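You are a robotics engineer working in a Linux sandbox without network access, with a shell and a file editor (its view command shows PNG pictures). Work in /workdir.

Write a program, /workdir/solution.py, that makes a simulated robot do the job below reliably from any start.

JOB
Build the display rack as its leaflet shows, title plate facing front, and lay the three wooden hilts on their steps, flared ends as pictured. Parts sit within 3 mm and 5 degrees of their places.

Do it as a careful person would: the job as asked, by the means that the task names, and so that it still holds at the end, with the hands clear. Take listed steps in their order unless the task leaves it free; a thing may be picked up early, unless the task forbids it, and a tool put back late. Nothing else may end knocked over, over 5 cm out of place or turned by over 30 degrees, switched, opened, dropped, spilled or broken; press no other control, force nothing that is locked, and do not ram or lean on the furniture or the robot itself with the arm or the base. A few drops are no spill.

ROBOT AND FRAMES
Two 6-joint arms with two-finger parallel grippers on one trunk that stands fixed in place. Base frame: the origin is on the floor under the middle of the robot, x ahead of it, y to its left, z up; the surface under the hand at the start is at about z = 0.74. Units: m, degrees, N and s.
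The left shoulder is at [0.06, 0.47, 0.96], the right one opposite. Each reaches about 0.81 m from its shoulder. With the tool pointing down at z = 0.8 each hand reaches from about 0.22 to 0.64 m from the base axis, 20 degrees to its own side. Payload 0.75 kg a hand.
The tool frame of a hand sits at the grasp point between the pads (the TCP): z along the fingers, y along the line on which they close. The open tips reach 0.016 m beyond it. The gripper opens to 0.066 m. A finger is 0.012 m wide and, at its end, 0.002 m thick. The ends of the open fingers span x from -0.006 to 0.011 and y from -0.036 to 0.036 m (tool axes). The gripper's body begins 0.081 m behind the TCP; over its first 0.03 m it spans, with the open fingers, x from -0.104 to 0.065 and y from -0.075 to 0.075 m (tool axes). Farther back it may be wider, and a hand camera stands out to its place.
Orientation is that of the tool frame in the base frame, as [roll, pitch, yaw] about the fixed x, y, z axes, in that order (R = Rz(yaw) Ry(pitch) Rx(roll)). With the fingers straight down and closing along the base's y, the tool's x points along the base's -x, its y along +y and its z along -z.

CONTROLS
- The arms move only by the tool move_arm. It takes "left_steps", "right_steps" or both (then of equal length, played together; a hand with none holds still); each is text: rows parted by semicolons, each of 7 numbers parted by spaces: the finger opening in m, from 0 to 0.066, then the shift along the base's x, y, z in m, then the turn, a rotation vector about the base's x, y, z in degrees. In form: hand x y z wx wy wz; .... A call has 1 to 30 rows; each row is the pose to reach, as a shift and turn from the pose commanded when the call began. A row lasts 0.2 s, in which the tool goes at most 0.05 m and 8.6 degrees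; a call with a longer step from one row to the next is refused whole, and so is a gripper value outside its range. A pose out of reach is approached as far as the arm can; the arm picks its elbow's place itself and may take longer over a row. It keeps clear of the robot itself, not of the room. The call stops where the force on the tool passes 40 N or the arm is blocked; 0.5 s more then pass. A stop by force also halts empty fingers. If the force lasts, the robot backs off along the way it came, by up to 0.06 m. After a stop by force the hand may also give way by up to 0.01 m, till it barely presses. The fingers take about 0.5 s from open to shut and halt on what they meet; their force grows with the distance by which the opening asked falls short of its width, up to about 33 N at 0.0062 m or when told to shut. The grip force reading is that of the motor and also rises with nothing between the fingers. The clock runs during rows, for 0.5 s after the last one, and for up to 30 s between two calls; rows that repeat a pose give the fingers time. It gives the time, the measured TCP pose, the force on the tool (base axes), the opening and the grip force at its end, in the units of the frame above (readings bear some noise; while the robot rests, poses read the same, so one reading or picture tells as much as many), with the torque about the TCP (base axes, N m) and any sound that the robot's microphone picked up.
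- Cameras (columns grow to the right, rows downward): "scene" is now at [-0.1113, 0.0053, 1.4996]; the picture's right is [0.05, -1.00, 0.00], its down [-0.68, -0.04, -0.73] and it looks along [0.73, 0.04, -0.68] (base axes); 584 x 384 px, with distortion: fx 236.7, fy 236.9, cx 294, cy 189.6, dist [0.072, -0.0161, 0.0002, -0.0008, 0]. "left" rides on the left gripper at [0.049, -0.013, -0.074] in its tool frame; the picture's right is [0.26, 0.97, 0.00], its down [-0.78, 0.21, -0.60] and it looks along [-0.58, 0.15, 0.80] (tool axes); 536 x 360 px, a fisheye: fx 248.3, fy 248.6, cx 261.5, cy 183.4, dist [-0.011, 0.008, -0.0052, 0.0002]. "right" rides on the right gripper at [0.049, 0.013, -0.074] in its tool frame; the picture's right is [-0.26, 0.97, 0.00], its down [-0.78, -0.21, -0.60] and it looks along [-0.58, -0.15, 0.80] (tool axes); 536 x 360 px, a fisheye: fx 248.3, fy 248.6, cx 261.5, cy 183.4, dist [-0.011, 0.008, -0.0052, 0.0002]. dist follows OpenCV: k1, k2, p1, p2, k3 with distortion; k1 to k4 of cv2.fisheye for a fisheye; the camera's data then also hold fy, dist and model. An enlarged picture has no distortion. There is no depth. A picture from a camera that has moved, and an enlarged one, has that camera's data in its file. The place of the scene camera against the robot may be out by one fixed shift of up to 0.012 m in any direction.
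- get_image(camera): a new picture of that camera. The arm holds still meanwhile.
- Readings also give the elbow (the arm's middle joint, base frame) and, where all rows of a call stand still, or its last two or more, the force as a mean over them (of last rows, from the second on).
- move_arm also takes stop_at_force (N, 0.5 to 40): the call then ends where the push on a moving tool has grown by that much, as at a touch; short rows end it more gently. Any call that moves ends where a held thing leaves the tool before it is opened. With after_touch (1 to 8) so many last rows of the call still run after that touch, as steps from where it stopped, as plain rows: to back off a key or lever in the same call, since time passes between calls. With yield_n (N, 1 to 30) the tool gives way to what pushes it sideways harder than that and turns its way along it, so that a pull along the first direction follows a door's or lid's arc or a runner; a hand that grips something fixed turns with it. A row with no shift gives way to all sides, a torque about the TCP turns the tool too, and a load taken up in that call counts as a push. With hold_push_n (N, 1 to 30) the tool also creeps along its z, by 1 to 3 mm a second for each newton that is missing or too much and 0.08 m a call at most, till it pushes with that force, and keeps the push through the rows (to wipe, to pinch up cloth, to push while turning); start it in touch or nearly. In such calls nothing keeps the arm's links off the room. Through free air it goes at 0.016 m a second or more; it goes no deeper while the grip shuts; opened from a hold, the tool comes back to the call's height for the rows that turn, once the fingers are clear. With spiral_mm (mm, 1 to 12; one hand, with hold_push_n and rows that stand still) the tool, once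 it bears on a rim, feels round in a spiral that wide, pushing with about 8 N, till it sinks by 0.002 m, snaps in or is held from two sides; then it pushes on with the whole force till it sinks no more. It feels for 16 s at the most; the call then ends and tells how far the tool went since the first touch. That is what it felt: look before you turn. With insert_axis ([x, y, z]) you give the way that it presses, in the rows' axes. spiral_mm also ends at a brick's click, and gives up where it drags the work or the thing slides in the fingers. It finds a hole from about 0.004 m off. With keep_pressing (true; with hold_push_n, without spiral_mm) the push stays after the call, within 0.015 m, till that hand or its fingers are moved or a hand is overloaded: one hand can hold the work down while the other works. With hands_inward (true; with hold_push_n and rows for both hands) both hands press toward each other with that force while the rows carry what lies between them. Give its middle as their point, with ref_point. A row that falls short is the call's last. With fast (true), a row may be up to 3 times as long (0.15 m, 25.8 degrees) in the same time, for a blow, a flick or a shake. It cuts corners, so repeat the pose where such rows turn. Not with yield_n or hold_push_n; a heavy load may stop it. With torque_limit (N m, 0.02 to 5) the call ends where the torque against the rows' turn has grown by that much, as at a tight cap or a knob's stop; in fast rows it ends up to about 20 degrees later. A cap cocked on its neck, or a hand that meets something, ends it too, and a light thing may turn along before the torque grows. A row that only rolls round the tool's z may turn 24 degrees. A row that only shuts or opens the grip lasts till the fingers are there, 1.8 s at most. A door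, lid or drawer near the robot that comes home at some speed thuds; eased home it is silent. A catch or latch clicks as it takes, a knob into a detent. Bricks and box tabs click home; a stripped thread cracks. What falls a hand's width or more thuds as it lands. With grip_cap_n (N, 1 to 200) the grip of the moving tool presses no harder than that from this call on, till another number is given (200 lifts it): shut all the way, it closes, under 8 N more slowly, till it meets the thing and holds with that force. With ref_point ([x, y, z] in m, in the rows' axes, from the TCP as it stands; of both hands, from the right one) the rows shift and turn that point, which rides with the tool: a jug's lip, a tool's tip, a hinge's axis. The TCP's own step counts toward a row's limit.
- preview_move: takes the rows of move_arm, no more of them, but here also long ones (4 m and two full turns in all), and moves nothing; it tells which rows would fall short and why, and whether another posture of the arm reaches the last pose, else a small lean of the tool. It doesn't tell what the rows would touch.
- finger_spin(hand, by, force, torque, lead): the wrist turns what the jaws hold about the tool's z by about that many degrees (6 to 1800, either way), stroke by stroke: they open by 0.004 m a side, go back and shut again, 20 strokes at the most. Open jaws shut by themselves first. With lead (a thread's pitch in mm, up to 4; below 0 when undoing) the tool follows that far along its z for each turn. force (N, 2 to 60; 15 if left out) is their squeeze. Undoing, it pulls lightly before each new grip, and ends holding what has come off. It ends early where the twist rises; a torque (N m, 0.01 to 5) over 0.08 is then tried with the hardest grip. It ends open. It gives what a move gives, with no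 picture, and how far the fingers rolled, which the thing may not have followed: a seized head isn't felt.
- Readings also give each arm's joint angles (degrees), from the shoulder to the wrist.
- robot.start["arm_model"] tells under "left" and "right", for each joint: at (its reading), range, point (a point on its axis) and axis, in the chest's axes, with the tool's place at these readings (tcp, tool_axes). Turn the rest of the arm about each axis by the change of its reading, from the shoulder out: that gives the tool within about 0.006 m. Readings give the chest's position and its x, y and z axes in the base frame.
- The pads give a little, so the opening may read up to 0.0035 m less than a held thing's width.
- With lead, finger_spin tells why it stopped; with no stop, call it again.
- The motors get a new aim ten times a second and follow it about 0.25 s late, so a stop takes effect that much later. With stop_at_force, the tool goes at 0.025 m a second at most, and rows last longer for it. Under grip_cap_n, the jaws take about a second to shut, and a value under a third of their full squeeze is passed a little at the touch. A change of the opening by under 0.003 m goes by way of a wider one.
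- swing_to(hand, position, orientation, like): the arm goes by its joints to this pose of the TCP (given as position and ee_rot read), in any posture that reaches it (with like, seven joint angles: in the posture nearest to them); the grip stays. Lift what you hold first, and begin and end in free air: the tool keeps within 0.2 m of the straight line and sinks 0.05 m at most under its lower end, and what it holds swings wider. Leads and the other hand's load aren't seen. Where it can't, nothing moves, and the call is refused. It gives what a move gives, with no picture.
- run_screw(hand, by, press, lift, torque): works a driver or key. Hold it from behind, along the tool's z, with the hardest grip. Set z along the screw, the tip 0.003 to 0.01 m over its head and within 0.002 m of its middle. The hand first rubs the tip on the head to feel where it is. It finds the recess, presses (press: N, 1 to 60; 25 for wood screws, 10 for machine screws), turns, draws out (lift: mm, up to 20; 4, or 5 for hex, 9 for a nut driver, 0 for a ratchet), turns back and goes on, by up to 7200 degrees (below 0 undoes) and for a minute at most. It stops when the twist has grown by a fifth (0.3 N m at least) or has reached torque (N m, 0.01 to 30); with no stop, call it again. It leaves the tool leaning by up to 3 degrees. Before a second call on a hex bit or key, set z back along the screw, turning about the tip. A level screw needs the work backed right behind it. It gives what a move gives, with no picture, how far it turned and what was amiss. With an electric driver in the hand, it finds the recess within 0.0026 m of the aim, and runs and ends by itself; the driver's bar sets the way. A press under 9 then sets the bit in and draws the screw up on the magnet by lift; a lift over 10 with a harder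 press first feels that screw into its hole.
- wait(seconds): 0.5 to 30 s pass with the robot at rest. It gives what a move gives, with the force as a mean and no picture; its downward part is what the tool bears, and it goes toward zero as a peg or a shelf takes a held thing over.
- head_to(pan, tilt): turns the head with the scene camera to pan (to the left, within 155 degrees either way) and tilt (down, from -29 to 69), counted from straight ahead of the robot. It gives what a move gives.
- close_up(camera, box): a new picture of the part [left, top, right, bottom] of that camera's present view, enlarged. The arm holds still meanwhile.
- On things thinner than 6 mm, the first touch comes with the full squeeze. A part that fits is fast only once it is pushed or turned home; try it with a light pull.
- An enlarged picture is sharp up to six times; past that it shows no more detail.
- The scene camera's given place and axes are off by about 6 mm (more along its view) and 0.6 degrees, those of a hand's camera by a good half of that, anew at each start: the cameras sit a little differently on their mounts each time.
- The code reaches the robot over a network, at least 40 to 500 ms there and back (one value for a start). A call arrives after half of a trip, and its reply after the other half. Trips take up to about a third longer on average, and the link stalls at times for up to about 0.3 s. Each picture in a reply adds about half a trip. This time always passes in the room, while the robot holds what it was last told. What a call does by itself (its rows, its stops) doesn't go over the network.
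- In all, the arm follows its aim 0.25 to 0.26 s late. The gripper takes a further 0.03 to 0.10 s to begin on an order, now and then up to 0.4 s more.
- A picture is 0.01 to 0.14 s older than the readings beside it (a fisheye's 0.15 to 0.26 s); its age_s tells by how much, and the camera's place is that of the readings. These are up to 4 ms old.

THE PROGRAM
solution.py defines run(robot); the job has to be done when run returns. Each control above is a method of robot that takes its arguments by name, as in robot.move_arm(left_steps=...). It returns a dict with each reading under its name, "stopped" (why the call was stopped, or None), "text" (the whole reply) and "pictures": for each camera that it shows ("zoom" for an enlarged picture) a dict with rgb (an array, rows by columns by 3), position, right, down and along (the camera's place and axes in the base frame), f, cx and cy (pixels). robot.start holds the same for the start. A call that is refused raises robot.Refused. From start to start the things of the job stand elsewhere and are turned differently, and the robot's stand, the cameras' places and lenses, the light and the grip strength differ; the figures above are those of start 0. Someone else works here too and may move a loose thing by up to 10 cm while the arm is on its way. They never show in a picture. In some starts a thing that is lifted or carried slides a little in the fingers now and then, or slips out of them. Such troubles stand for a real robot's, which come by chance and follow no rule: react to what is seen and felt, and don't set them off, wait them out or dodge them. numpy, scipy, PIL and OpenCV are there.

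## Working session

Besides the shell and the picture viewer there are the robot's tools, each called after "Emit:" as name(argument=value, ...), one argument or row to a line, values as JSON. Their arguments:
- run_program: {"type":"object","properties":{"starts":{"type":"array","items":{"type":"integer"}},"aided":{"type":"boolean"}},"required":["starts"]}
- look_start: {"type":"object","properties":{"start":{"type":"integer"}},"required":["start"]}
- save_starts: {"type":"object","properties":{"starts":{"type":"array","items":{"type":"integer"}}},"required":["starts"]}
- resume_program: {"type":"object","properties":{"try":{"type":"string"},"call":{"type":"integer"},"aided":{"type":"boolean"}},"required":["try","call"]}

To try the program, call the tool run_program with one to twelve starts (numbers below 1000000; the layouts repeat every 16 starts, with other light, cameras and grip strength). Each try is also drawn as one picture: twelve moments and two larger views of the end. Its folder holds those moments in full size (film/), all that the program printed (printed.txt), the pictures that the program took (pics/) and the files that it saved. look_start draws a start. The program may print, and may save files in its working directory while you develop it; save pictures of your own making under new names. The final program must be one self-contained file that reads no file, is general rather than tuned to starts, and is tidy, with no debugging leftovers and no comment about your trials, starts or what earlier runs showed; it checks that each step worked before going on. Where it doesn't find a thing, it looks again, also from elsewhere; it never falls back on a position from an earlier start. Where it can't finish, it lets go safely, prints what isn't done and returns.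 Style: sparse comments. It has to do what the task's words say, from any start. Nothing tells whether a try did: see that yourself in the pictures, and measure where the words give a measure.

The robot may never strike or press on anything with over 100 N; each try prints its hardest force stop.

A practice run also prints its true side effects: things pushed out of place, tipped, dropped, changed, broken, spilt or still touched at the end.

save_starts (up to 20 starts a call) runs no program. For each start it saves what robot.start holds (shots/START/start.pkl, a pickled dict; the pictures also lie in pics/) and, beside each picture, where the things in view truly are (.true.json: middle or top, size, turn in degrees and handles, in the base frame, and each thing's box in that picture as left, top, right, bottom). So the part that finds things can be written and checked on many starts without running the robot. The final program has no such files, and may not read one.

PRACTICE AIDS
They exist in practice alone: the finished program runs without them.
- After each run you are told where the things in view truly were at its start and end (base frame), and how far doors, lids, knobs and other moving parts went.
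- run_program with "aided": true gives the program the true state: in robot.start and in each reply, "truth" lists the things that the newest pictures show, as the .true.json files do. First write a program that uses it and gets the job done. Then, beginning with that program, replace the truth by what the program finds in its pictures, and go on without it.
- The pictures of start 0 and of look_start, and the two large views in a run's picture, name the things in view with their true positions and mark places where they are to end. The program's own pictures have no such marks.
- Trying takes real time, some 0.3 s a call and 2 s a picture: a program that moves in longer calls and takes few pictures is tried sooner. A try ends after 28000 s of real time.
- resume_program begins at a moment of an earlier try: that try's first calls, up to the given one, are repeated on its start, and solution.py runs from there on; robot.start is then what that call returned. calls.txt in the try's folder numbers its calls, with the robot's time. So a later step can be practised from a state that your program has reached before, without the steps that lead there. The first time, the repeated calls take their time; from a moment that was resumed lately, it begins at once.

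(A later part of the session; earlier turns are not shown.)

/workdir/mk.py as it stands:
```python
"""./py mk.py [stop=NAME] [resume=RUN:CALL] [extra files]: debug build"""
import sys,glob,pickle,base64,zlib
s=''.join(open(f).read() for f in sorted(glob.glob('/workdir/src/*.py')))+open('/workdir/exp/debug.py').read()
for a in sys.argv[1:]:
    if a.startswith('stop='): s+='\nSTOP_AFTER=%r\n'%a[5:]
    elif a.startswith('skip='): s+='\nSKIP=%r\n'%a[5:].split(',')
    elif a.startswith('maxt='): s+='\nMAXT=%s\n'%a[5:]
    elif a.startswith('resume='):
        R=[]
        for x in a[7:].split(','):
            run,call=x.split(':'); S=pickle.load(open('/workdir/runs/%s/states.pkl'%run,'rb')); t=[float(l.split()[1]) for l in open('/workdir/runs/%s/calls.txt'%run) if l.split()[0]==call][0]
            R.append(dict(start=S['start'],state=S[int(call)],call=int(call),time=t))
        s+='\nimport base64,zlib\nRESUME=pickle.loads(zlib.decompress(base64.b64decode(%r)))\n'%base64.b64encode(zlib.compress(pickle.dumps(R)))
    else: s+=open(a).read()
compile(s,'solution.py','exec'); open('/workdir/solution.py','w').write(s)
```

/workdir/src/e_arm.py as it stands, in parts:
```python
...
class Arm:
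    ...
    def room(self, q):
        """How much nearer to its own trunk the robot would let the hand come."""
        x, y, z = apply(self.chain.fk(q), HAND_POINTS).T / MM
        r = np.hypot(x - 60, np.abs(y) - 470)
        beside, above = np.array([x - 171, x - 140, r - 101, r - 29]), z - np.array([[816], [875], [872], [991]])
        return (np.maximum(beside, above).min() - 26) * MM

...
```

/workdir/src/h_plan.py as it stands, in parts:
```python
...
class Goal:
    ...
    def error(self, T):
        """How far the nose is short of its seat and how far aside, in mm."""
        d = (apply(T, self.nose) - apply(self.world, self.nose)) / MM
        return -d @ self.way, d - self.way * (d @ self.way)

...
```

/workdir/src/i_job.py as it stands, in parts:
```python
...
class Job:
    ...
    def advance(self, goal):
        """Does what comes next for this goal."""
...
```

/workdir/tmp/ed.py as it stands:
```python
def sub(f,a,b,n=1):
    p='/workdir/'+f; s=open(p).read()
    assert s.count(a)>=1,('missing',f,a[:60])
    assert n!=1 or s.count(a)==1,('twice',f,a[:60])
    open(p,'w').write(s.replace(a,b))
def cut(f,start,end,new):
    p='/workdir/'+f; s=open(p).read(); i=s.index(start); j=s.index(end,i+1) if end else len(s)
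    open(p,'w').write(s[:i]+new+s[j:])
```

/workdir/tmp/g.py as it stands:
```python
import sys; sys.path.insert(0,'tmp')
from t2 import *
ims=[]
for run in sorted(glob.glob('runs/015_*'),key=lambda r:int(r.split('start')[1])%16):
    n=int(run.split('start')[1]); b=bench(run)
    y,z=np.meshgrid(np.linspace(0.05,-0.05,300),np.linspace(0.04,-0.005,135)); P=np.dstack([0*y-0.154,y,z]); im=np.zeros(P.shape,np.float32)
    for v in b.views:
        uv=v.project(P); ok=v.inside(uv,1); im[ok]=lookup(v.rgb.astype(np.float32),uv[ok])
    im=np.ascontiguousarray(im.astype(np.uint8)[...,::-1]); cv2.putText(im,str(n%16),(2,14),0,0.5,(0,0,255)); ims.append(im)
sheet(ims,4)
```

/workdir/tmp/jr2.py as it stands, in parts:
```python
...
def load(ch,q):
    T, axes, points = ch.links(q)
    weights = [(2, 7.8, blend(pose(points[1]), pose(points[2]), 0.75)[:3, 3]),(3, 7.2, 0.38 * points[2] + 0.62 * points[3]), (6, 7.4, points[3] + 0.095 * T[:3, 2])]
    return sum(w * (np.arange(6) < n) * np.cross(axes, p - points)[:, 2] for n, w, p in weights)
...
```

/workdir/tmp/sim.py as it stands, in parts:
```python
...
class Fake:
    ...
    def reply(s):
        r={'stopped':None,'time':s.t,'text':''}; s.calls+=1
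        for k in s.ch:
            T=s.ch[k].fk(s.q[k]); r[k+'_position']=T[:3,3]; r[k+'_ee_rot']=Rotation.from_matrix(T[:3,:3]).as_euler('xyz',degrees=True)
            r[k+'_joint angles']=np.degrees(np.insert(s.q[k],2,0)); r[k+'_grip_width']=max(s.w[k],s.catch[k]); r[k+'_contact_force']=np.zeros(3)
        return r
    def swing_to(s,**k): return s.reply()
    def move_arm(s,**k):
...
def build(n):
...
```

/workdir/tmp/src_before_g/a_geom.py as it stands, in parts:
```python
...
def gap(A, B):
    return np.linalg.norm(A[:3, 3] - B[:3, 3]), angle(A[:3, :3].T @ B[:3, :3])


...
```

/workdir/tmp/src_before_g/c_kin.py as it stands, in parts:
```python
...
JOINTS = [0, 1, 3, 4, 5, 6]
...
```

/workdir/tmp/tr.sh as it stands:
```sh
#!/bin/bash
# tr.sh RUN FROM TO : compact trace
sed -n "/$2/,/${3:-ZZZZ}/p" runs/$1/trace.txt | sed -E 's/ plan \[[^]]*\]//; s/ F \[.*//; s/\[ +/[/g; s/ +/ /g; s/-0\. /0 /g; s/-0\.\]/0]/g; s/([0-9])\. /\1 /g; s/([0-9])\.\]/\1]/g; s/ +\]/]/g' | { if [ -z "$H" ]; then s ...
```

```bash
cd /workdir; sed -i 's/im\[ok\]=lookup(v.rgb.astype(np.float32),uv\[ok\])/im[ok]=lookup(v.rgb.astype(np.float32),uv)[ok]/' tmp/g.py; ./py tmp/g.py; for n in 0 1 2 3 4 5 6 7 8 9 10 11 12 13 14 15; do ./py - <<E
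import json
d=json.load(open('/workdir/shots/$n/pics/000_scene.true.json'))['things']
p=[t for t in d if 'plinth' in t['name']][0]['centre']
print($n,[(t['name'][:5],[round(a-b,3) for a,b in zip(t['centre'][:2],p)],t['yaw']) for t in d if 'plate' in t['name'] or 'wooden' in t['name']])
E
done
```

```text
0 [('brass', [-0.153, 0.0], -90.0), ('cream', [-0.048, -0.31], -90.0), ('red w', [0.027, -0.31], -90.0), ('brown', [-0.123, -0.31], -90.0)]
1 [('brass', [-0.152, 0.0], -90.0), ('cream', [-0.047, -0.31], -90.0), ('red w', [0.028, -0.31], -90.0), ('brown', [-0.122, -0.31], -90.0)]
2 [('brass', [-0.152, 0.0], -90.0), ('cream', [-0.047, -0.31], -90.0), ('red w', [0.028, -0.31], -90.0), ('brown', [-0.122, -0.31], -90.0)]
3 [('brass', [-0.153, 0.0], -90.0), ('cream', [-0.048, -0.31], -90.0), ('red w', [0.027, -0.31], -90.0), ('brown', [-0.123, -0.31], -90.0)]
4 [('brass', [-0.152, 0.0], -90.0), ('cream', [-0.047, -0.31], -90.0), ('red w', [0.028, -0.31], -90.0), ('brown', [-0.122, -0.31], -90.0)]
5 [('brass', [-0.152, 0.0], -90.0), ('cream', [-0.047, -0.31], -90.0), ('red w', [0.028, -0.31], -90.0), ('brown', [-0.135, -0.33], 108.0)]
6 [('brass', [-0.153, 0.0], -90.0), ('cream', [-0.048, -0.31], -90.0), ('red w', [0.027, -0.31], -90.0), ('brown', [-0.123, -0.31], -90.0)]
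7 [('brass', [-0.153, 0.0], -90.0), ('cream', [-0.048, -0.31], -90.0), ('red w', [0.027, -0.31], -90.0), ('brown', [-0.123, -0.31], -90.0)]
8 [('brass', [-0.153, 0.0], -90.0), ('cream', [-0.048, -0.31], -90.0), ('red w', [0.027, -0.31], -90.0), ('brown', [-0.123, -0.31], -90.0)]
9 [('brass', [-0.152, 0.0], -90.0), ('cream', [-0.047, -0.31], -90.0), ('red w', [0.028, -0.31], -90.0), ('brown', [-0.122, -0.31], -90.0)]
10 [('brass', [-0.153, 0.0], -90.0), ('cream', [-0.048, -0.31], -90.0), ('red w', [0.027, -0.31], -90.0), ('brown', [-0.123, -0.31], -90.0)]
11 [('brass', [-0.152, 0.0], -90.0), ('cream', [-0.047, -0.31], -90.0), ('red w', [0.028, -0.31], -90.0), ('brown', [-0.122, -0.31], -90.0)]
12 [('brass', [-0.152, 0.0], -90.0), ('cream', [-0.047, -0.31], -90.0), ('red w', [0.028, -0.31], -90.0), ('brown', [-0.122, -0.31], -90.0)]
13 [('brass', [-0.152, 0.0], -90.0), ('cream', [-0.047, -0.31], -90.0), ('red w', [0.028, -0.31], -90.0), ('brown', [-0.122, -0.31], -90.0)]
14 [('brass', [-0.152, 0.0], -90.0), ('cream', [-0.047, -0.31], -90.0), ('red w', [0.028, -0.31], -90.0), ('brown', [-0.122, -0.31], -90.0)]
15 [('brass', [-0.152, 0.0], -90.0), ('cream', [-0.047, -0.31], -90.0), ('red w', [0.028, -0.31], -90.0), ('brown', [-0.122, -0.31], -90.0)]
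```

View /workdir/tmp/a.png

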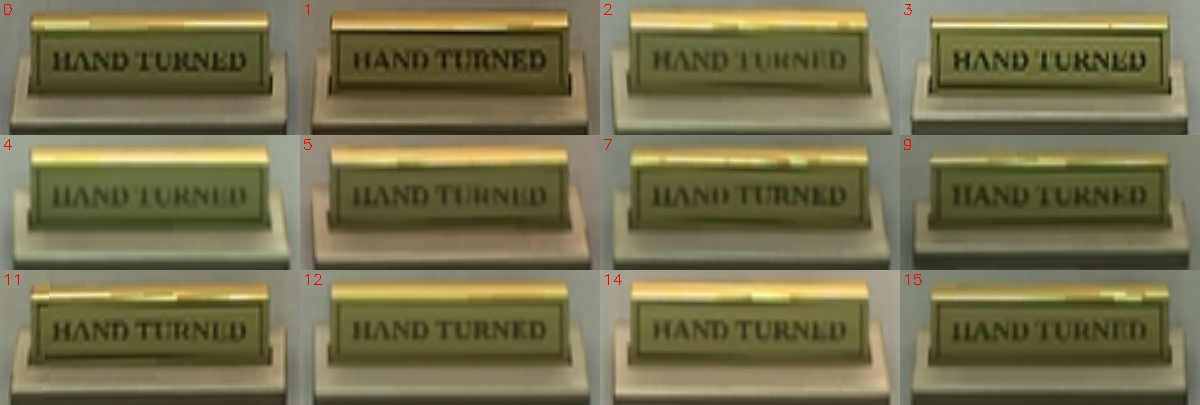

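```bash
cd /workdir; (SMOKE=1 ./py tmp/sim.py 0 2>&1 | tail -4 | cut -c1-200) ; (./py tmp/sim.py 1 2 3 4 5 6 7 8 > tmp/s_a.txt 2>&1 &  ./py tmp/sim.py 9 10 11 12 13 14 15 > tmp/s_b.txt 2>&1; wait); grep -h "==\|FAILED\|^sim\|Error\|: \|!!\|PUT" tmp/s_a.txt tmp/s_b.txt | cut -c1-180
```

```text
cream hilt        9.6s  41 R[tilt 30 az   90 camz -1.0 w33 p[ 5  0 -6]] -> tilt 33 az   66 camz -0.9 bend 1.00 wrist 0.57 room 12.6
red hilt          9.0s  33 R[tilt 30 az   90 camz -1.0 w33 p[ 5  0 -6]] -> tilt 33 az   66 camz -0.9 bend 0.74 wrist 0.77 room 12.6
brown hilt        8.4s  34 R[tilt 45 az   90 camz -1.0 w33 p[ 4  0 -7]] -> tilt 47 az   75 camz -0.9 bend 0.64 wrist 0.73 room 8.9
sim 721.8000000000004 calls <function Wrap.__getattr__.<locals>.f at 0x7fb903eabf60> looks <function Wrap.__getattr__.<locals>.f at 0x7fb901d1fec0>
Still running in the background as job /tmp/bash_jobs.1000/2fa383d206c3 (pid 7201).
```

```bash
cd /workdir; cut -c1-230 tmp/s_b.txt | head -60; grep -h "==\|FAILED\|^sim\|Error\|: \|!!\|PUT" tmp/s_a.txt | cut -c1-180
```

```text
== layout 9
right upright     7.8s  75 L[tilt 45 az    0 camz -0.2 w19 p[43  0 69]] R[tilt 18 az   49 camz -0.9 w19 p[-49   0  14]] -> tilt 45 az   -0 camz -1.0 bend 1.15 wrist 0.61 room 8.9
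left upright      2.6s  45 L[tilt 60 az    0 camz 0.1 w19 p[-14   0  24]] -> tilt 60 az   -0 camz 0.1 bend 0.66 wrist 0.78 room 13.9
rail: no hand gets at the rail
rail: no hand gets at the rail
rail: no hand gets at the rail
rail: no hand gets at the rail
rail: no hand gets at the rail
rail: no hand gets at the rail
rail: no hand gets at the rail
FAILED the rail isn't in place []
sim 129.40000000000003 calls 57 looks 18
== layout 10
right upright     5.6s  39 L[tilt 45 az   -0 camz -1.0 w19 p[-14   0  24]] -> tilt 45 az    0 camz -1.0 bend 0.55 wrist 1.05 room 5.0
left upright      2.2s  37 L[tilt 15 az    0 camz -0.6 w19 p[ 8  0 37]] -> tilt 15 az   -0 camz -0.6 bend 0.96 wrist 1.01 room 30.0
rail             10.6s 120 R[tilt 15 az  -56 camz -0.6 w24 p[-28   0   0]] -> tilt 13 az   90 camz -0.7 bend 0.66 wrist 1.22 room 4.9 R[tilt 28 az   90 camz -0.4 w24 p[-60   0   0]] -> tilt 30 az   90 camz -0.4 bend 1.00 wrist 0.9
right peg        14.3s  89 L[tilt 45 az -125 camz -1.0 w15 p[-1  1 52]] R[tilt 74 az   28 camz -0.3 w11 p[ 1 -1 36]] -> tilt 60 az   90 camz -0.9 bend 1.20 wrist 0.95 room 5.7
left peg          5.5s  49 L[tilt 45 az   51 camz -1.0 w11 p[-1  0 36]] -> tilt 45 az  -90 camz -1.0 bend 1.16 wrist 0.90 room 5.1
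right saddle 3    5.1s  51 R[tilt 30 az  129 camz -1.0 w16 p[-14   0   7]] -> tilt 30 az   -0 camz -1.0 bend 0.95 wrist 0.97 room 3.1
right saddle 2    7.0s  52 L[tilt 42 az -113 camz -1.0 w16 p[-14   0   7]] -> tilt 45 az   -0 camz -1.0 bend 0.56 wrist 1.10 room 3.0
right saddle 1    3.1s  37 L[tilt 30 az  111 camz -1.0 w16 p[-14   0   7]] -> tilt 30 az   -0 camz -1.0 bend 0.59 wrist 1.15 room 3.0
left saddle 3     3.7s  40 L[tilt 30 az  110 camz -1.0 w42 p[ 0  0 10]] -> tilt 30 az  -90 camz -1.0 bend 0.88 wrist 1.07 room 4.1
left saddle 2     2.8s  42 L[tilt  0 az -122 camz -0.8 w16 p[14  0  7]] -> tilt  0 az  127 camz -0.8 bend 0.77 wrist 1.35 room 3.7
left saddle 1     2.1s  32 L[tilt  3 az -122 camz -0.8 w16 p[-14   0   7]] -> tilt  0 az  127 camz -0.8 bend 1.06 wrist 1.16 room 3.7
title plate       3.7s  39 L[tilt 15 az  -90 camz -0.9 w3 p[ 0  0 20]] -> tilt 15 az  -90 camz -0.9 bend 1.14 wrist 0.85 room 7.6
cream hilt        3.8s  40 R[tilt 15 az   90 camz -0.9 w33 p[ 6  0 -5]] -> tilt 21 az   46 camz -0.9 bend 1.01 wrist 0.80 room 21.8
red hilt          3.6s  33 R[tilt 30 az   90 camz -1.0 w33 p[ 5  0 -6]] -> tilt 33 az   66 camz -0.9 bend 1.02 wrist 0.65 room 11.9
brown hilt        3.7s  34 R[tilt 45 az   90 camz -1.0 w33 p[ 4  0 -7]] -> tilt 47 az   75 camz -0.9 bend 0.92 wrist 0.68 room 8.6
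sim 742.3000000000004 calls 366 looks 127
== layout 11
right upright     4.6s  38 L[tilt 45 az   -0 camz -1.0 w19 p[ 9  0 37]] -> tilt 45 az    0 camz -1.0 bend 0.65 wrist 0.93 room 19.6
left upright      3.1s  38 L[tilt 15 az    0 camz -0.6 w19 p[ 8  0 37]] -> tilt 15 az   -0 camz -0.6 bend 0.95 wrist 1.00 room 30.0
rail             10.1s 112 R[tilt 30 az   63 camz -0.4 w24 p[-104    0    0]] -> tilt 28 az   90 camz -0.4 bend 0.68 wrist 1.12 room 30.0 R[tilt 43 az   90 camz -0.2 w24 p[-60   0   0]] -> tilt 45 az   90 camz -0.2 bend 0.63 wrist
right peg        17.3s  75 L[tilt 45 az   34 camz -1.0 w15 p[-1  0 52]] R[tilt 33 az   89 camz -0.4 w11 p[ 0 -1 36]] -> tilt 90 az   60 camz 0.6 bend 1.27 wrist 0.97 room 2.2
left peg          7.0s  51 L[tilt 45 az   59 camz -1.0 w11 p[ 0  1 36]] -> tilt 45 az  -90 camz -1.0 bend 1.00 wrist 1.04 room 5.2
right saddle 3    9.0s  44 L[tilt 45 az  -72 camz -1.0 w16 p[14  0  7]] -> tilt 45 az   -0 camz -1.0 bend 0.45 wrist 1.05 room 3.0
right saddle 2    4.5s  34 L[tilt 30 az   75 camz -1.0 w16 p[-14   0   7]] -> tilt 30 az   -0 camz -1.0 bend 0.49 wrist 1.15 room 3.1
right saddle 1    3.6s  41 L[tilt 30 az  145 camz -1.0 w16 p[-14   0   7]] -> tilt 30 az   -0 camz -1.0 bend 0.79 wrist 1.00 room 3.0
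left saddle 3     3.8s  42 L[tilt 30 az   35 camz -1.0 w42 p[ 0  0 10]] -> tilt 30 az  -90 camz -1.0 bend 0.73 wrist 1.19 room 4.4
left saddle 2     3.0s  39 L[tilt  0 az  179 camz -0.8 w16 p[14  0  7]] -> tilt  0 az  178 camz -0.8 bend 0.74 wrist 1.36 room 4.2
left saddle 1    15.8s 110 L[tilt 30 az   71 camz -1.0 w42 p[ 0  0 10]] R[tilt 60 az  103 camz -0.6 w16 p[-1  0  5]] L[tilt 36 az -121 camz -0.9 w16 p[14  0  7]] -> tilt 30 az    0 camz -1.0 bend 1.49 wrist 0.65 room 3.0
title plate       3.9s  39 L[tilt 15 az  -90 camz -0.9 w3 p[ 0  0 20]] -> tilt 15 az  -90 camz -0.9 bend 1.16 wrist 0.87 room 8.0
cream hilt        4.2s  41 R[tilt 30 az   90 camz -1.0 w33 p[ 5  0 -6]] -> tilt 33 az   66 camz -0.9 bend 0.76 wrist 0.70 room 12.4
red hilt          4.1s  33 R[tilt 30 az   90 camz -1.0 w33 p[ 5  0 -6]] -> tilt 41 az   49 camz -0.8 bend 0.71 wrist 0.57 room 6.8
brown hilt        3.9s  34 R[tilt 45 az   90 camz -1.0 w33 p[ 4  0 -7]] -> tilt 52 az   63 camz -0.8 bend 0.53 wrist 0.59 room 2.8
sim 781.9000000000008 calls 387 looks 135
== layout 12
right upright     8.5s  74 L[tilt 15 az -180 camz -0.9 w19 p[ 8  0 37]] R[tilt 28 az   96 camz -1.0 w19 p[-14   0  24]] -> tilt 45 az   -0 camz -1.0 bend 1.54 wrist 0.67 room 5.5
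left upright      3.1s  42 L[tilt 30 az   -0 camz -0.4 w19 p[ 8  0 37]] -> tilt 30 az   -0 camz -0.4 bend 0.93 wrist 0.92 room 30.0
rail             12.1s 120 R[tilt 30 az  -25 camz -0.4 w24 p[-28   0   0]] -> tilt 28 az   90 camz -0.4 bend 1.09 wrist 0.95 room 10.9 R[tilt 13 az   91 camz -0.6 w24 p[-60   0   0]] -> tilt 15 az   90 camz -0.6 bend 0.97 wrist 1.
right peg        16.5s  74 L[tilt 45 az   79 camz -1.0 w15 p[ 0 -1 52]] R[tilt 34 az   99 camz -0.4 w11 p[ 1  0 36]] -> tilt 90 az   75 camz 0.6 bend 1.51 wrist 1.29 room 5.4
left peg          5.0s  51 L[tilt 45 az   36 camz -1.0 w11 p[ 1  1 36]] -> tilt 45 az  -90 camz -1.0 bend 1.02 wrist 0.88 room 5.4
right saddle 3    5.5s  42 R[tilt 30 az  125 camz -1.0 w42 p[ 0  0 10]] -> tilt 30 az   90 camz -1.0 bend 0.98 wrist 1.05 room 4.3
right saddle 2   10.1s  85 L[tilt  0 az  110 camz -0.8 w16 p[-14   0   7]] R[tilt 34 az  100 camz -1.0 w16 p[14  0  7]] -> tilt 60 az   -0 camz -0.9 bend 1.61 wrist 0.85 room 3.1
right saddle 1    7.6s  82 L[tilt 30 az   14 camz -0.4 w16 p[-1  0  5]] R[tilt 35 az  121 camz -1.0 w16 p[14  0  7]] -> tilt 30 az   -1 camz -1.0 bend 1.54 wrist 0.69 room 3.0
left saddle 3     3.1s  43 L[tilt 45 az  -90 camz -1.0 w42 p[ 0  0 10]] -> tilt 45 az  -90 camz -1.0 bend 0.90 wrist 0.94 room 4.2
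left saddle 2     2.5s  39 L[tilt 30 az -163 camz -1.0 w16 p[14  0  7]] -> tilt 30 az   -0 camz -1.0 bend 0.91 wrist 0.97 room 3.0
left saddle 1     6.0s  80 L[tilt 15 az  152 camz -0.6 w42 p[ 0  0 10]] R[tilt 50 az   94 camz -0.5 w16 p[14  0  7]] -> tilt 30 az   -0 camz -0.4 bend 0.70 wrist 1.07 room 3.0
title plate       4.1s  31 R[tilt  0 az  -34 camz -0.8 w3 p[ 0  0 20]] -> tilt  0 az  -53 camz -0.8 bend 1.00 wrist 1.13 room 9.1
cream hilt        4.2s  33 R[tilt 15 az   90 camz -0.9 w33 p[ 6  0 -5]] -> tilt 15 az   90 camz -0.9 bend 1.05 wrist 0.98 room 15.5
== layout 1
sim 725.5000000000005 calls 366 looks 127
== layout 2
sim 868.300000000001 calls 415 looks 143
== layout 3
sim 827.7000000000006 calls 402 looks 139
== layout 4
FAILED the right upright isn't in place ['L[tilt 15 az  180 camz -0.9 w19 p[ 8  0 37]]', 'R[tilt 29 az   96 camz -1.0 w19 p[-14   0  24]]', '-> tilt 45 az   -0 camz -1.0 bend 1.54 
sim 338.6 calls 181 looks 46
== layout 5
sim 896.1000000000005 calls 418 looks 143
== layout 6
```

```bash
cd /workdir; grep -h "FAILED" tmp/s_a.txt | cut -c1-900
```

```text
FAILED the right upright isn't in place ['L[tilt 15 az  180 camz -0.9 w19 p[ 8  0 37]]', 'R[tilt 29 az   96 camz -1.0 w19 p[-14   0  24]]', '-> tilt 45 az   -0 camz -1.0 bend 1.54 wrist 0.67 room 5.7', 'R[tilt 30 az   -0 camz -0.4 w19 p[ 8  0 37]]', '-> tilt 30 az    0 camz -0.4 bend 1.32 wrist 0.71 room 30.0', 'L[tilt 15 az   -0 camz -0.9 w19 p[ 8  0 37]]', 'PUT [  6. 310.  53.]', 'L[tilt  0 az  -90 camz -0.8 w19 p[ 8  0 37]]', 'PUT [-151.  150.   53.]', 'L[tilt 15 az -180 camz -0.6 w19 p[ 8  0 37]]', 'PUT [-151.  150.   53.]', 'L[tilt 15 az -180 camz -0.6 w19 p[ 8  0 37]]', 'PUT [-151.  150.   53.]', 'L[tilt 15 az -180 camz -0.6 w19 p[ 8  0 37]]', 'PUT [-151.  150.   53.]', 'L[tilt 15 az -180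 camz -0.6 w19 p[ 8  0 37]]', 'PUT [-151.  150.   53.]', 'L[tilt 15 az -180 camz -0.6 w19 p[ 8  0 37]]', 'PUT [-151.  150.   53.]', 'L[tilt 15 az -180 camz -0.6 w19 p[ 8  0 37]]', 'PUT [-151.  150.
```

```bash
cd /workdir; cat > tmp/g.py <<'E'
import sys; sys.path.insert(0,'tmp')
import sim
from sim import *
j=build(4); sim.LINE=[]; g=j.goals[0]
def wrap(name):
    old=getattr(Job,name)
    def f(self,arm,*a,**k):
        p=arm.held; r=old(self,arm,*a,**k); print(name,r,g.error(p.world),gap(p.world,g.world)[1],'room',arm.room(arm.q)*1000,np.degrees(arm.q)); return r
    setattr(Job,name,f)
for n in ('enter','press_home','let_go'): wrap(n)
for _ in range(3): j.advance(g)
E
./py tmp/g.py
```

```text
let_go None (np.float64(127.02174866780707), array([-103.08,  100.13,    0.  ])) 91.77292439277015 room 133.5717314865264 [ 44.76  20.75  82.93  28.76  58.31 124.3 ]
enter None (np.float64(10.49195569016331), array([-0.02, -0.01,  0.  ])) 0.10696438474814596 room 78.27762020916532 [ 56.06  35.83  99.7  -70.02  38.68 -68.65]
press_home True (np.float64(3.9898639947466563e-14), array([-1.63,  0.91,  0.  ])) 0.3208926609631928 room 75.12514541827062 [ 56.36  37.76  99.56 -72.08  38.41 -65.95]
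let_go None (np.float64(3.9898639947466563e-14), array([-1.63,  0.91,  0.  ])) 0.3208926609631928 room 42.98811768825983 [ 60.33  31.28 104.02 -68.11  41.78 -67.59]
```

```bash
cd /workdir; cat >> tmp/g.py <<'E'
E
sed -i "s/^for n in ('enter','press_home','let_go'): wrap(n)/for n in ('enter','press_home','move_by','stir','look_at_held'): wrap(n)/; s/^        p=arm.held; r=old(self,arm,\*a,\*\*k); print(name,r,/        p=arm.held; r=old(self,arm,*a,**k); p and print(name,r,np.degrees(arm.aim-arm.q),/" tmp/g.py; ./py tmp/g.py | tail -7 | sed 's/np.float64//; s/  */ /g'
```

```text
look_at_held None [-0.12 0.08 -0.09 0.03 0.12 -0.03] ((127.02174866780707), array([-103.08, 100.13, 0. ])) 91.77292439277015 room 128.18763834205254 [ 48. 27.27 80. 25.58 55.58 127.35]
look_at_held None [-0.15 0.01 0.01 -0.03 -0.17 0.02] ((50.28295569016322), array([-0.8 , 0.46, 0. ])) 0.10696438474814596 room 77.4966202091655 [ 56.18 30.75 99.35 -63.98 40.89 -76.39]
look_at_held None [-0.15 0.02 0.01 -0.05 -0.16 0.04] ((22.78295569016314), array([-2.23, 0.46, 0. ])) 0.10696438475496065 room 76.06662020916542 [ 56.33 34.09 99.92 -68.17 39.41 -70.78]
enter None [-0.15 0.02 0.01 -0.06 -0.16 0.05] ((10.49195569016331), array([-0.02, -0.01, 0. ])) 0.10696438474814596 room 78.27762020916532 [ 56.06 35.83 99.7 -70.02 38.68 -68.65]
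move_by None [-0.15 0.02 0.01 -0.08 -0.16 0.06] ((-3.7161670850592), array([-0.82, 0.45, 0. ])) 0.2139285228528322 room 76.0574690161348 [ 56.21 37.78 99.57 -72.15 38.25 -65.89]
look_at_held None [-0.15 0.02 0.01 -0.08 -0.16 0.06] ((3.9898639947466563e-14), array([-1.63, 0.91, 0. ])) 0.3208926609631928 room 75.12514541827062 [ 56.36 37.76 99.56 -72.08 38.41 -65.95]
press_home True [-0.15 0.02 0.01 -0.08 -0.16 0.06] ((3.9898639947466563e-14), array([-1.63, 0.91, 0. ])) 0.3208926609631928 room 75.12514541827062 [ 56.36 37.76 99.56 -72.08 38.41 -65.95]
```

```bash
cd /workdir; cat > tmp/e.py <<'E'
from ed import *
sub('tmp/sim.py',"    def swing_to(s,**k): return s.reply()","    def swing_to(s,**k): s.q[k['hand']]=np.radians(np.array(k['like'])[JOINTS]); return s.reply()")
E
./py tmp/e.py; grep -h "==\|FAILED\|^sim\|Error\|: \|!!\|PUT" tmp/s_a.txt tmp/s_b.txt | cut -c1-150 | tail -32; pkill -f tmp/sim.py; ./py mk.py maxt=2
```

```text
sim 709.5000000000005 calls 361 looks 127
== layout 7
== layout 9
rail: no hand gets at the rail
rail: no hand gets at the rail
rail: no hand gets at the rail
rail: no hand gets at the rail
rail: no hand gets at the rail
rail: no hand gets at the rail
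rail: no hand gets at the rail
FAILED the rail isn't in place []
sim 129.40000000000003 calls 57 looks 18
== layout 10
sim 742.3000000000004 calls 366 looks 127
== layout 11
sim 781.9000000000008 calls 387 looks 135
== layout 12
sim 874.9000000000008 calls 414 looks 143
== layout 13
sim 767.7000000000002 calls 377 looks 131
== layout 14
sim 800.7000000000005 calls 395 looks 139
== layout 15
left saddle of step 1: no hand gets at the saddle
left saddle of step 1: no hand gets at the saddle
left saddle of step 1: no hand gets at the saddle
left saddle of step 1: no hand gets at the saddle
left saddle of step 1: no hand gets at the saddle
left saddle of step 1: no hand gets at the saddle
left saddle of step 1: no hand gets at the saddle
FAILED the left saddle of step 1 isn't in place []
sim 650.8 calls 304 looks 104
```

Emit:
run_program(
  starts=[35,37,42,44],
)

```text
start 35: the program ran to its end; ended at 2489 s after 1278 calls; force stops 0; side effects: none; picture: runs/025_start35/film.png
truly, at the start (base frame, m): stepped upright middle [0.613, 0.225, 0.805], turned -90.0 degrees; stepped upright middle [0.613, 0.295, 0.805], turned -90.0 degrees; oak tie rail middle [0.639, -0.389, 0.759], turned 86.0 degrees; locking peg middle [0.363, 0.264, 0.77], turned -114.0 degrees; locking peg middle [0.411, 0.304, 0.782], turned -64.0 degrees; hilt saddle middle [0.582, 0.415, 0.767], turned 4.0 degrees; hilt saddle middle [0.473, 0.475, 0.748], turned 135.0 degrees; hilt saddle middle [0.391, 0.115, 0.767], turned 129.0 degrees; hilt saddle middle [0.694, 0.371, 0.767], turned -55.0 degrees; hilt saddle middle [0.459, 0.292, 0.768], turned -152.0 degrees; hilt saddle middle [0.584, 0.33, 0.767], turned 81.0 degrees; brass title plate middle [0.403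, 0.01, 0.767], turned -90.0 degrees; cream wooden hilt middle [0.508, -0.3, 0.774], turned -90.0 degrees; red wooden hilt middle [0.583, -0.3, 0.774], turned -90.0 degrees; brown wooden hilt middle [0.433, -0.3, 0.774], turned -90.0 degrees; walnut plinth middle [0.556, 0.01, 0.761], turned -90.0 degrees
truly, at the end (base frame, m): stepped upright middle [0.569, 0.081, 0.808], turned -90.0 degrees; stepped upright middle [0.569, -0.059, 0.808], turned -90.0 degrees; oak tie rail middle [0.616, 0.011, 0.817], turned 90.0 degrees; locking peg middle [0.615, -0.08, 0.834], turned -171.0 degrees; locking peg middle [0.616, 0.101, 0.834], turned 175.0 degrees; hilt saddle middle [0.52, 0.081, 0.805], turned -90.0 degrees; hilt saddle middle [0.568, -0.06, 0.835], turned -90.0 degrees; hilt saddle middle [0.619, -0.06, 0.865], turned 90.0 degrees; hilt saddle middle [0.619, 0.081, 0.865], turned -90.0 degrees; hilt saddle middle [0.518, -0.06, 0.805], turned 90.0 degrees; hilt saddle middle [0.569, 0.081, 0.835], turned 90.0 degrees; brass title plate middle [0.473, 0.011, 0.778], turned -90.0 degrees; cream wooden hilt middle [0.519, 0.011, 0.826], turned -90.0 degrees; red wooden hilt middle [0.569, 0.009, 0.856], turned -90.0 degrees; brown wooden hilt middle [0.619, 0.008, 0.886], turned -90.0 degrees
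right saddle of step 2: the saddle doesn't go in
right saddle of step 1: the saddle doesn't go in
right saddle of step 1: the right arm can't get there in a straight line
red hilt: the red hilt jams
The rack is built.
R upR: H s s s s 2/2 | L upR: s 1/1 | rail: 1/1 s 1/1 N N | R peg: H 1/1 | L peg: s 1/1 | R3: s s 3/4 | R2: H T H H 1/1 | R1: H s s s T H H s s 1/1 s s s s s s s s T PUT H s 1/1 | L3: 1/1 | L2: s 1/1 | L1: SEARCH H 1/1 | title plate: s s s s s s 6/8 | cream hilt: s 1/1 1/3 | red hilt: s s s s s s T 1/1 | brown hilt: s s s 3/3
calls 1278 sim 2489 real 5857 cpu 686

start 37: the program ran to its end; ended at 1028 s after 492 calls; force stops 2, the hardest at 40 N; side effects: none; picture: runs/025_start37/film.png
truly, at the start (base frame, m): stepped upright middle [0.513, 0.125, 0.805], turned -90.0 degrees; stepped upright middle [0.513, 0.195, 0.805], turned -90.0 degrees; oak tie rail middle [0.568, -0.395, 0.769], turned -90.0 degrees; locking peg middle [0.4, 0.202, 0.782], turned -38.0 degrees; locking peg middle [0.53, 0.233, 0.782], turned -173.0 degrees; hilt saddle middle [0.295, -0.167, 0.767], turned -89.0 degrees; hilt saddle middle [0.261, 0.296, 0.755], turned -167.0 degrees; hilt saddle middle [0.259, 0.164, 0.755], turned 176.0 degrees; hilt saddle middle [0.626, 0.216, 0.767], turned 65.0 degrees; hilt saddle middle [0.559, 0.324, 0.767], turned 135.0 degrees; hilt saddle middle [0.386, 0.308, 0.767], turned 24.0 degrees; brass title plate middle [0.303, -0.09, 0.767], turned -90.0 degrees; cream wooden hilt middle [0.408, -0.4, 0.774], turned -90.0 degrees; red wooden hilt middle [0.483, -0.4, 0.774], turned -90.0 degrees; brown wooden hilt middle [0.32, -0.42, 0.775], turned 108.0 degrees; walnut plinth middle [0.455, -0.09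, 0.761], turned -90.0 degrees
truly, at the end (base frame, m): stepped upright middle [0.468, -0.16, 0.808], turned -90.0 degrees; stepped upright middle [0.468, -0.02, 0.808], turned -90.0 degrees; oak tie rail middle [0.516, -0.09, 0.817], turned -90.0 degrees; locking peg middle [0.515, -0.181, 0.834], turned 9.0 degrees; locking peg middle [0.516, 0.001, 0.834], turned 68.0 degrees; hilt saddle middle [0.518, -0.16, 0.865], turned 90.0 degrees; hilt saddle middle [0.518, -0.02, 0.865], turned -90.0 degrees; hilt saddle middle [0.322, -0.031, 0.76], turned 81.0 degrees; hilt saddle middle [0.626, 0.216, 0.767], turned 65.0 degrees; hilt saddle middle [0.469, -0.16, 0.835], turned -90.0 degrees; hilt saddle middle [0.333, 0.022, 0.764], turned 38.0 degrees; brass title plate middle [0.303, -0.09, 0.767], turned -90.0 degrees; cream wooden hilt middle [0.408, -0.4, 0.774], turned -90.0 degrees; red wooden hilt middle [0.483, -0.4, 0.774], turned -90.0 degrees; brown wooden hilt middle [0.32, -0.42, 0.775], turned 108.0 degrees; walnut plinth middle [0.456, -0.09, 0.761], turned -90.0 degrees
right saddle of step 1: the left arm finds no clear way
right saddle of step 1: the left arm finds no clear way
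right saddle of step 1: the saddle slipped out
left saddle of step 2: the left arm was stopped: stopped in row 7 (left hand): the force on the tool passed its limit at 40 N (the readings are from after the stop) (hand on the other arm); the commanded pose is now the measured one
left saddle of step 2: the left arm was stopped: stopped in row 8 (left hand): the force on the tool passed its limit at 40 N (the readings are from after the stop) (hand on the other arm); the commanded pose is now the measured one
left saddle of step 2: the right arm finds no clear way
R upR: H s 1/1 | L upR: s 1/1 | rail: s 1/1 s s 1/1 N | R peg: s s 1/1 | L peg: s 1/1 | R3: 1/1 | R2: moved H s s 2/2 | R1: moved H T T PUT T FAILED | L3: s 2/2 | L2: H T T PUT T FAILED PUT T
calls 492 sim 1028 real 2182 cpu 314

start 42: the program ran to its end; ended at 1362 s after 722 calls; force stops 0; side effects: none; picture: runs/025_start42/film.png
truly, at the start (base frame, m): stepped upright middle [0.513, 0.225, 0.805], turned -90.0 degrees; stepped upright middle [0.513, 0.295, 0.805], turned -90.0 degrees; oak tie rail middle [0.628, -0.357, 0.759], turned -56.0 degrees; locking peg middle [0.341, 0.237, 0.782], turned 10.0 degrees; locking peg middle [0.604, 0.396, 0.782], turned 126.0 degrees; hilt saddle middle [0.282, 0.139, 0.767], turned 39.0 degrees; hilt saddle middle [0.425, 0.456, 0.755], turned 110.0 degrees; hilt saddle middle [0.282, 0.429, 0.767], turned 21.0 degrees; hilt saddle middle [0.439, 0.378, 0.767], turned 16.0 degrees; hilt saddle middle [0.3, 0.194, 0.768], turned 157.0 degrees; hilt saddle middle [0.283, 0.28, 0.768], turned -33.0 degrees; brass title plate middle [0.303, 0.01, 0.767], turned -90.0 degrees; cream wooden hilt middle [0.408, -0.3, 0.774], turned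 -90.0 degrees; red wooden hilt middle [0.483, -0.3, 0.774], turned -90.0 degrees; brown wooden hilt middle [0.333, -0.3, 0.774], turned -90.0 degrees; walnut plinth middle [0.456, 0.01, 0.761], turned -90.0 degrees
truly, at the end (base frame, m): stepped upright middle [0.468, 0.08, 0.808], turned -90.0 degrees; stepped upright middle [0.469, -0.06, 0.808], turned -90.0 degrees; oak tie rail middle [0.516, 0.01, 0.817], turned 90.0 degrees; locking peg middle [0.516, -0.081, 0.834], turned 41.0 degrees; locking peg middle [0.516, 0.101, 0.834], turned -9.0 degrees; hilt saddle middle [0.419, 0.08, 0.805], turned -90.0 degrees; hilt saddle middle [0.519, -0.06, 0.865], turned -90.0 degrees; hilt saddle middle [0.469, -0.06, 0.835], turned 90.0 degrees; hilt saddle middle [0.419, -0.06, 0.805], turned 90.0 degrees; hilt saddle middle [0.469, 0.08, 0.835], turned 90.0 degrees; hilt saddle middle [0.518, 0.08, 0.865], turned 90.0 degrees; brass title plate middle [0.372, 0.01, 0.778], turned -90.0 degrees; cream wooden hilt middle [0.419, 0.01, 0.826], turned -90.0 degrees; red wooden hilt middle [0.469, 0.011, 0.856], turned -90.0 degrees; brown wooden hilt middle [0.518, 0.01, 0.886], turned -90.0 degrees
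The rack is built.
R upR: s 1/1 | L upR: s 1/3 | rail: s s 1/1 s s 1/1 N | R peg: 1/1 | L peg: 1/1 | R3: s 1/1 | R2: H 1/1 | R1: 1/1 | L3: 1/1 | L2: 1/1 | L1: moved 1/1 | title plate: 1/1 | cream hilt: 1/1 | red hilt: 1/1 | brown hilt: s s s 2/2 s 1/1 1/1
calls 722 sim 1362 real 3146 cpu 421

start 44: the program ran to its end; ended at 2082 s after 1047 calls; force stops 0; side effects: none; picture: runs/025_start44/film.png
truly, at the start (base frame, m): stepped upright middle [0.513, 0.175, 0.805], turned -90.0 degrees; stepped upright middle [0.513, 0.245, 0.805], turned -90.0 degrees; oak tie rail middle [0.635, -0.346, 0.759], turned -25.0 degrees; locking peg middle [0.304, 0.346, 0.782], turned 49.0 degrees; locking peg middle [0.613, 0.304, 0.782], turned -99.0 degrees; hilt saddle middle [0.449, 0.358, 0.767], turned -55.0 degrees; hilt saddle middle [0.586, 0.409, 0.748], turned 152.0 degrees; hilt saddle middle [0.292, 0.193, 0.767], turned 107.0 degrees; hilt saddle middle [0.314, 0.065, 0.767], turned -55.0 degrees; hilt saddle middle [0.39, 0.235, 0.768], turned -90.0 degrees; hilt saddle middle [0.509, 0.345, 0.767], turned -76.0 degrees; brass title plate middle [0.303, -0.04, 0.767], turned -90.0 degrees; cream wooden hilt middle [0.408, -0.35, 0.774], turned -90.0 degrees; red wooden hilt middle [0.483, -0.35, 0.774], turned -90.0 degrees; brown wooden hilt middle [0.333, -0.35, 0.774], turned -90.0 degrees; walnut plinth middle [0.455, -0.04, 0.761], turned -90.0 degrees
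truly, at the end (base frame, m): stepped upright middle [0.461, 0.057, 0.823], turned -90.0 degrees; stepped upright middle [0.468, -0.088, 0.823], turned -86.0 degrees; oak tie rail middle [0.512, -0.014, 0.832], turned 92.0 degrees; locking peg middle [0.515, -0.105, 0.849], turned 12.0 degrees; locking peg middle [0.508, 0.077, 0.849], turned 153.0 degrees; hilt saddle middle [0.468, -0.088, 0.85], turned 94.0 degrees; hilt saddle middle [0.586, 0.409, 0.748], turned 152.0 degrees; hilt saddle middle [0.511, 0.058, 0.88], turned 89.0 degrees; hilt saddle middle [0.517, -0.085, 0.88], turned -86.0 degrees; hilt saddle middle [0.418, -0.091, 0.82], turned -88.0 degrees; hilt saddle middle [0.469, 0.032, 0.778], turned -90.0 degrees; brass title plate middle [0.373, -0.04, 0.778], turned -90.0 degrees; cream wooden hilt middle [0.54, -0.371, 0.769], turned -90.0 degrees; red wooden hilt middle [0.483, -0.35, 0.774], turned -90.0 degrees; brown wooden hilt middle [0.333, -0.35, 0.774], turned -90.0 degrees; display rack project board middle [0.538, -0.05, 0.756], turned -90.0 degrees
rail: the rail doesn't go in
right saddle of step 1: the left arm finds no clear way
right saddle of step 1: the left arm finds no clear way
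left saddle of step 2: no hand gets at the saddle
left saddle of step 2: no hand gets at the saddle
left saddle of step 2: no hand gets at the saddle
left saddle of step 1: no hand gets at the saddle
left saddle of step 1: no hand gets at the saddle
left saddle of step 1: no hand gets at the saddle
cream hilt: the cream hilt doesn't go in
cream hilt: the cream hilt doesn't go in
cream hilt: the cream hilt doesn't go in
R upR: H s 1/1 | L upR: s 1/1 | rail: s 1/1 s s s T s s 1/1 N | R peg: H s 1/1 | L peg: 1/1 | R3: s 1/1 | R2: moved moved moved H 1/1 | R1: H T T PUT PUT H 1/1 1/2 | L3: moved SEARCH s 2/2 | L2: 1/1 H H 1/1 SEARCH moved moved moved T T T FAILED | L1: T T T FAILED | title plate: s s s s 5/5 | cream hilt: T s T PUT SEARCH s s s T FAILED PUT
calls 1047 sim 2082 real 4912 cpu 838
```

```bash
cd /workdir; W=170 tmp/tr.sh 025_start37 '===== right saddle of step 1' | grep -v "^ inch" | head -90
```

```text
===== right saddle of step 1 392
-- state 392 right saddle of step 1 t=812
 look 396 l q0.59/503 cam [0.8 -0.8 -0.2] | saddle m0.61 0.61/50 [1.7 10.7 -2.8 -0.2 6.4 1.9]
 NOT AS EXPECTED 0.6089636923707477
-- state 396 right saddle of step 1 t=830
 look 398 l q0.71/375 cam [1.1 1.2 0.4] | saddle m0.76 0.76/67 [0.8 0.2 6.5 -1.2 -0.7 -0.8]
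 look 401 l q0.62/381 cam [0.9 1 0.4] | saddle m0.70 0.70/95 [0.7 -0.1 -1 1 -1.5 0.4]
 close_on 401 left saddle tilt 26 az 114 camz -1.0 at [-1 0 5] w 16 centre [-151.3 375.5 17.6]
 closed 405 width 14.9 off [-0.38 0.62 -0.97 0.16 0.03 -0.02]
 look 408 l q0.64/270 cam [1.1 0.9 0.1] | saddle m0.65 0.65/82 [1.4 0.1 -1.4 0.1 -2.9 -0.3]
-- state 408 right saddle of step 1 t=848
 hand_over 408 [-93 79 130] tilt 33 az -124 camz -0.9
 look 411 l q0.76/473 cam [-0.2 0.3 -0.7] | saddle m0.64 0.64/80 [-0.1 0 -0.4 0.4 0.5 -0.1]
 look 413 r q0.72/527 cam [-0.6 0.2 -1.2] | saddle m0.73 0.73/47 [-1.1 1.1 0 0.3 -1.6 -0.1]
 look 415 r q0.70/520 cam [-0.7 0.4 0.1] | saddle m0.63 0.63/55 [0.1 -0.2 0.2 -0.1 -0.3 0]
 close_on 415 right saddle tilt 34 az 122 camz -0.4 at [14 0 7] w 16 centre [-89.7 78.2 134.4]
 closed 419 width 19.7 off [-0.38 1.2 0.77 -0.18 0.03 0.11]
 TROUBLE 422 the left arm finds no clear way [19.1, 14.2]
-- state 422 right saddle of step 1 t=885
 TROUBLE 422 the left arm finds no clear way [19.1, 14.2]
 put_down 422
 TROUBLE 423 the saddle slipped out [0.0, 28.8]
===== left saddle of step 3 424
-- state 424 left saddle of step 3 t=895
 look 428 l q0.64/293 cam [-0.7 0 -0.6] | saddle m0.62 0.62/85 [-0.6 1.1 -0.2 -0.7 0.2 -0.3]
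 look 430 l q0.64/258 cam [-0.7 0.9 0.3] | saddle m0.65 0.65/103 [0 -0.1 0.2 -0.3 -0.1 0.1]
 close_on 430 left saddle tilt 44 az -166 camz -1.0 at [0 0 10] w 42 centre [-194.7 385.6 3.2]
 closed 434 width 40.9 off [-0.04 0.06 -0.19 -0.06 -0.01 -0.02]
 look 437 l q0.66/262 cam [0.2 0.8 0] | saddle m0.65 0.65/99 [0 1.3 0.2 1.3 0.2 0.1]
-- state 437 left saddle of step 3 t=920
 set_in 437 left saddle of step 3 left tilt 44 az -90 camz -1.0 [37 55 48 40 56 107]
 look 440 l q0.64/773 0.77/931 cam [-0.8 -0.7 0.2] | saddle m0.78 0.77/101 0.80/37 [-0.1 0.4 0.6 -0.1 0.8 -0.2]
 look 444 l q0.63/737 0.75/890 cam [-0.3 0 0] | saddle m0.71 0.73/101 0.68/36 [0 0.1 0.2 0 0.2 0]
 PUSH 447 h -4.5->0.1 aim [0 0 0] err [0.2 -0.3 0] rot [-0.1 0.7 0.4]
 STIR 448 h 0.4 err [3.6 -0.8 0]
 look 452 l q0.61/736 0.76/893 cam [-0.5 0.6 -0.1] | saddle m0.69 0.69/103 0.69/36 [0 0 0 0.1 0.2 0]
 PUSH 455 h -4.5->-2.2 aim [0 0 0] err [-0.4 -0.8 0] rot [-0.1 0.1 0.4]
 look 459 l q0.59/707 0.74/882 cam [-0.6 0.7 -0.6] | saddle m0.74 0.78/101 0.61/35 [-0.1 -0.1 -0.3 0.2 0.2 -0.1]
 home 459 True [-0.79 -0.26 0.87 -1.51 0.46 0.04] w 40.9
 look 464 l q0.62/791 0.76/936 cam [-0.3 0.4 -0.1] | saddle m0.78 0.81/78 0.73/56 [0.4 1.9 -0.5 -0.4 0 -0.1]
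 result [-0.33 -0.31 0.37 -0.73 0.44 -0.06] merit 0.78
===== left saddle of step 2 464
-- state 464 left saddle of step 2 t=959
 look 466 l q0.71/469 cam [-0.1 0.9 0.1] | saddle m0.67 0.67/82 [-0.1 0.4 0.6 -0.5 0 0.4]
 look 468 l q0.66/477 cam [-0.2 0.9 0] | saddle m0.66 0.66/105 [-0.2 -0.1 -0.1 0.1 0.1 0.1]
 close_on 468 left saddle tilt 0 az -31 camz -0.8 at [0 0 10] w 42 centre [-196.3 254 3.8]
 closed 472 width 40.9 off [-0.01 0.7 -1.2 0.04 0.06 -0.25]
 look 475 l q0.67/428 cam [0 1.3 0.6] | saddle m0.66 0.66/109 [0 0.8 0 -0.8 -0.1 0.1]
-- state 475 left saddle of step 2 t=992
 hand_over 475 [-98 75 127] tilt 42 az -120 camz -0.9
 look 477 l q0.66/921 cam [0.3 0.7 0.3] | saddle m0.70 0.70/111 [0.1 -0.1 -0.4 1.1 0.2 0]
 look 479 r q0.68/498 cam [-1 0.4 -1.3] | saddle m0.72 0.72/34 [-1.1 0.7 1.4 -0.8 0.1 -2.4]
 look 481 r q0.65/530 cam [-0.5 0 -0.4] | saddle m0.55 0.55/61 [-0.4 -0.2 0 0.4 -0.3 1.5]
 close_on 481 right saddle tilt 46 az 117 camz -0.2 at [-14 0 7] w 16 centre [-94.5 77.2 132]
 closed 485 width 17.4 off [0.7 0.04 -0.24 0.09 1.06 -0.96]
 TROUBLE 490 the left arm was stopped: stopped in row 7 (left hand): the force on the tool passed its limit at 40 [15.8, 55.8]
-- state 490 left saddle of step 2 t=1024
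 TROUBLE 492 the left arm was stopped: stopped in row 8 (left hand): the force on the tool passed its limit at 40 [15.5, 56.7]
 put_down 492
 TROUBLE 492 the right arm finds no clear way [15.5, 56.7]
 put_down 492
 TROUBLE 492 the right arm finds no clear way [15.5, 56.7]
```

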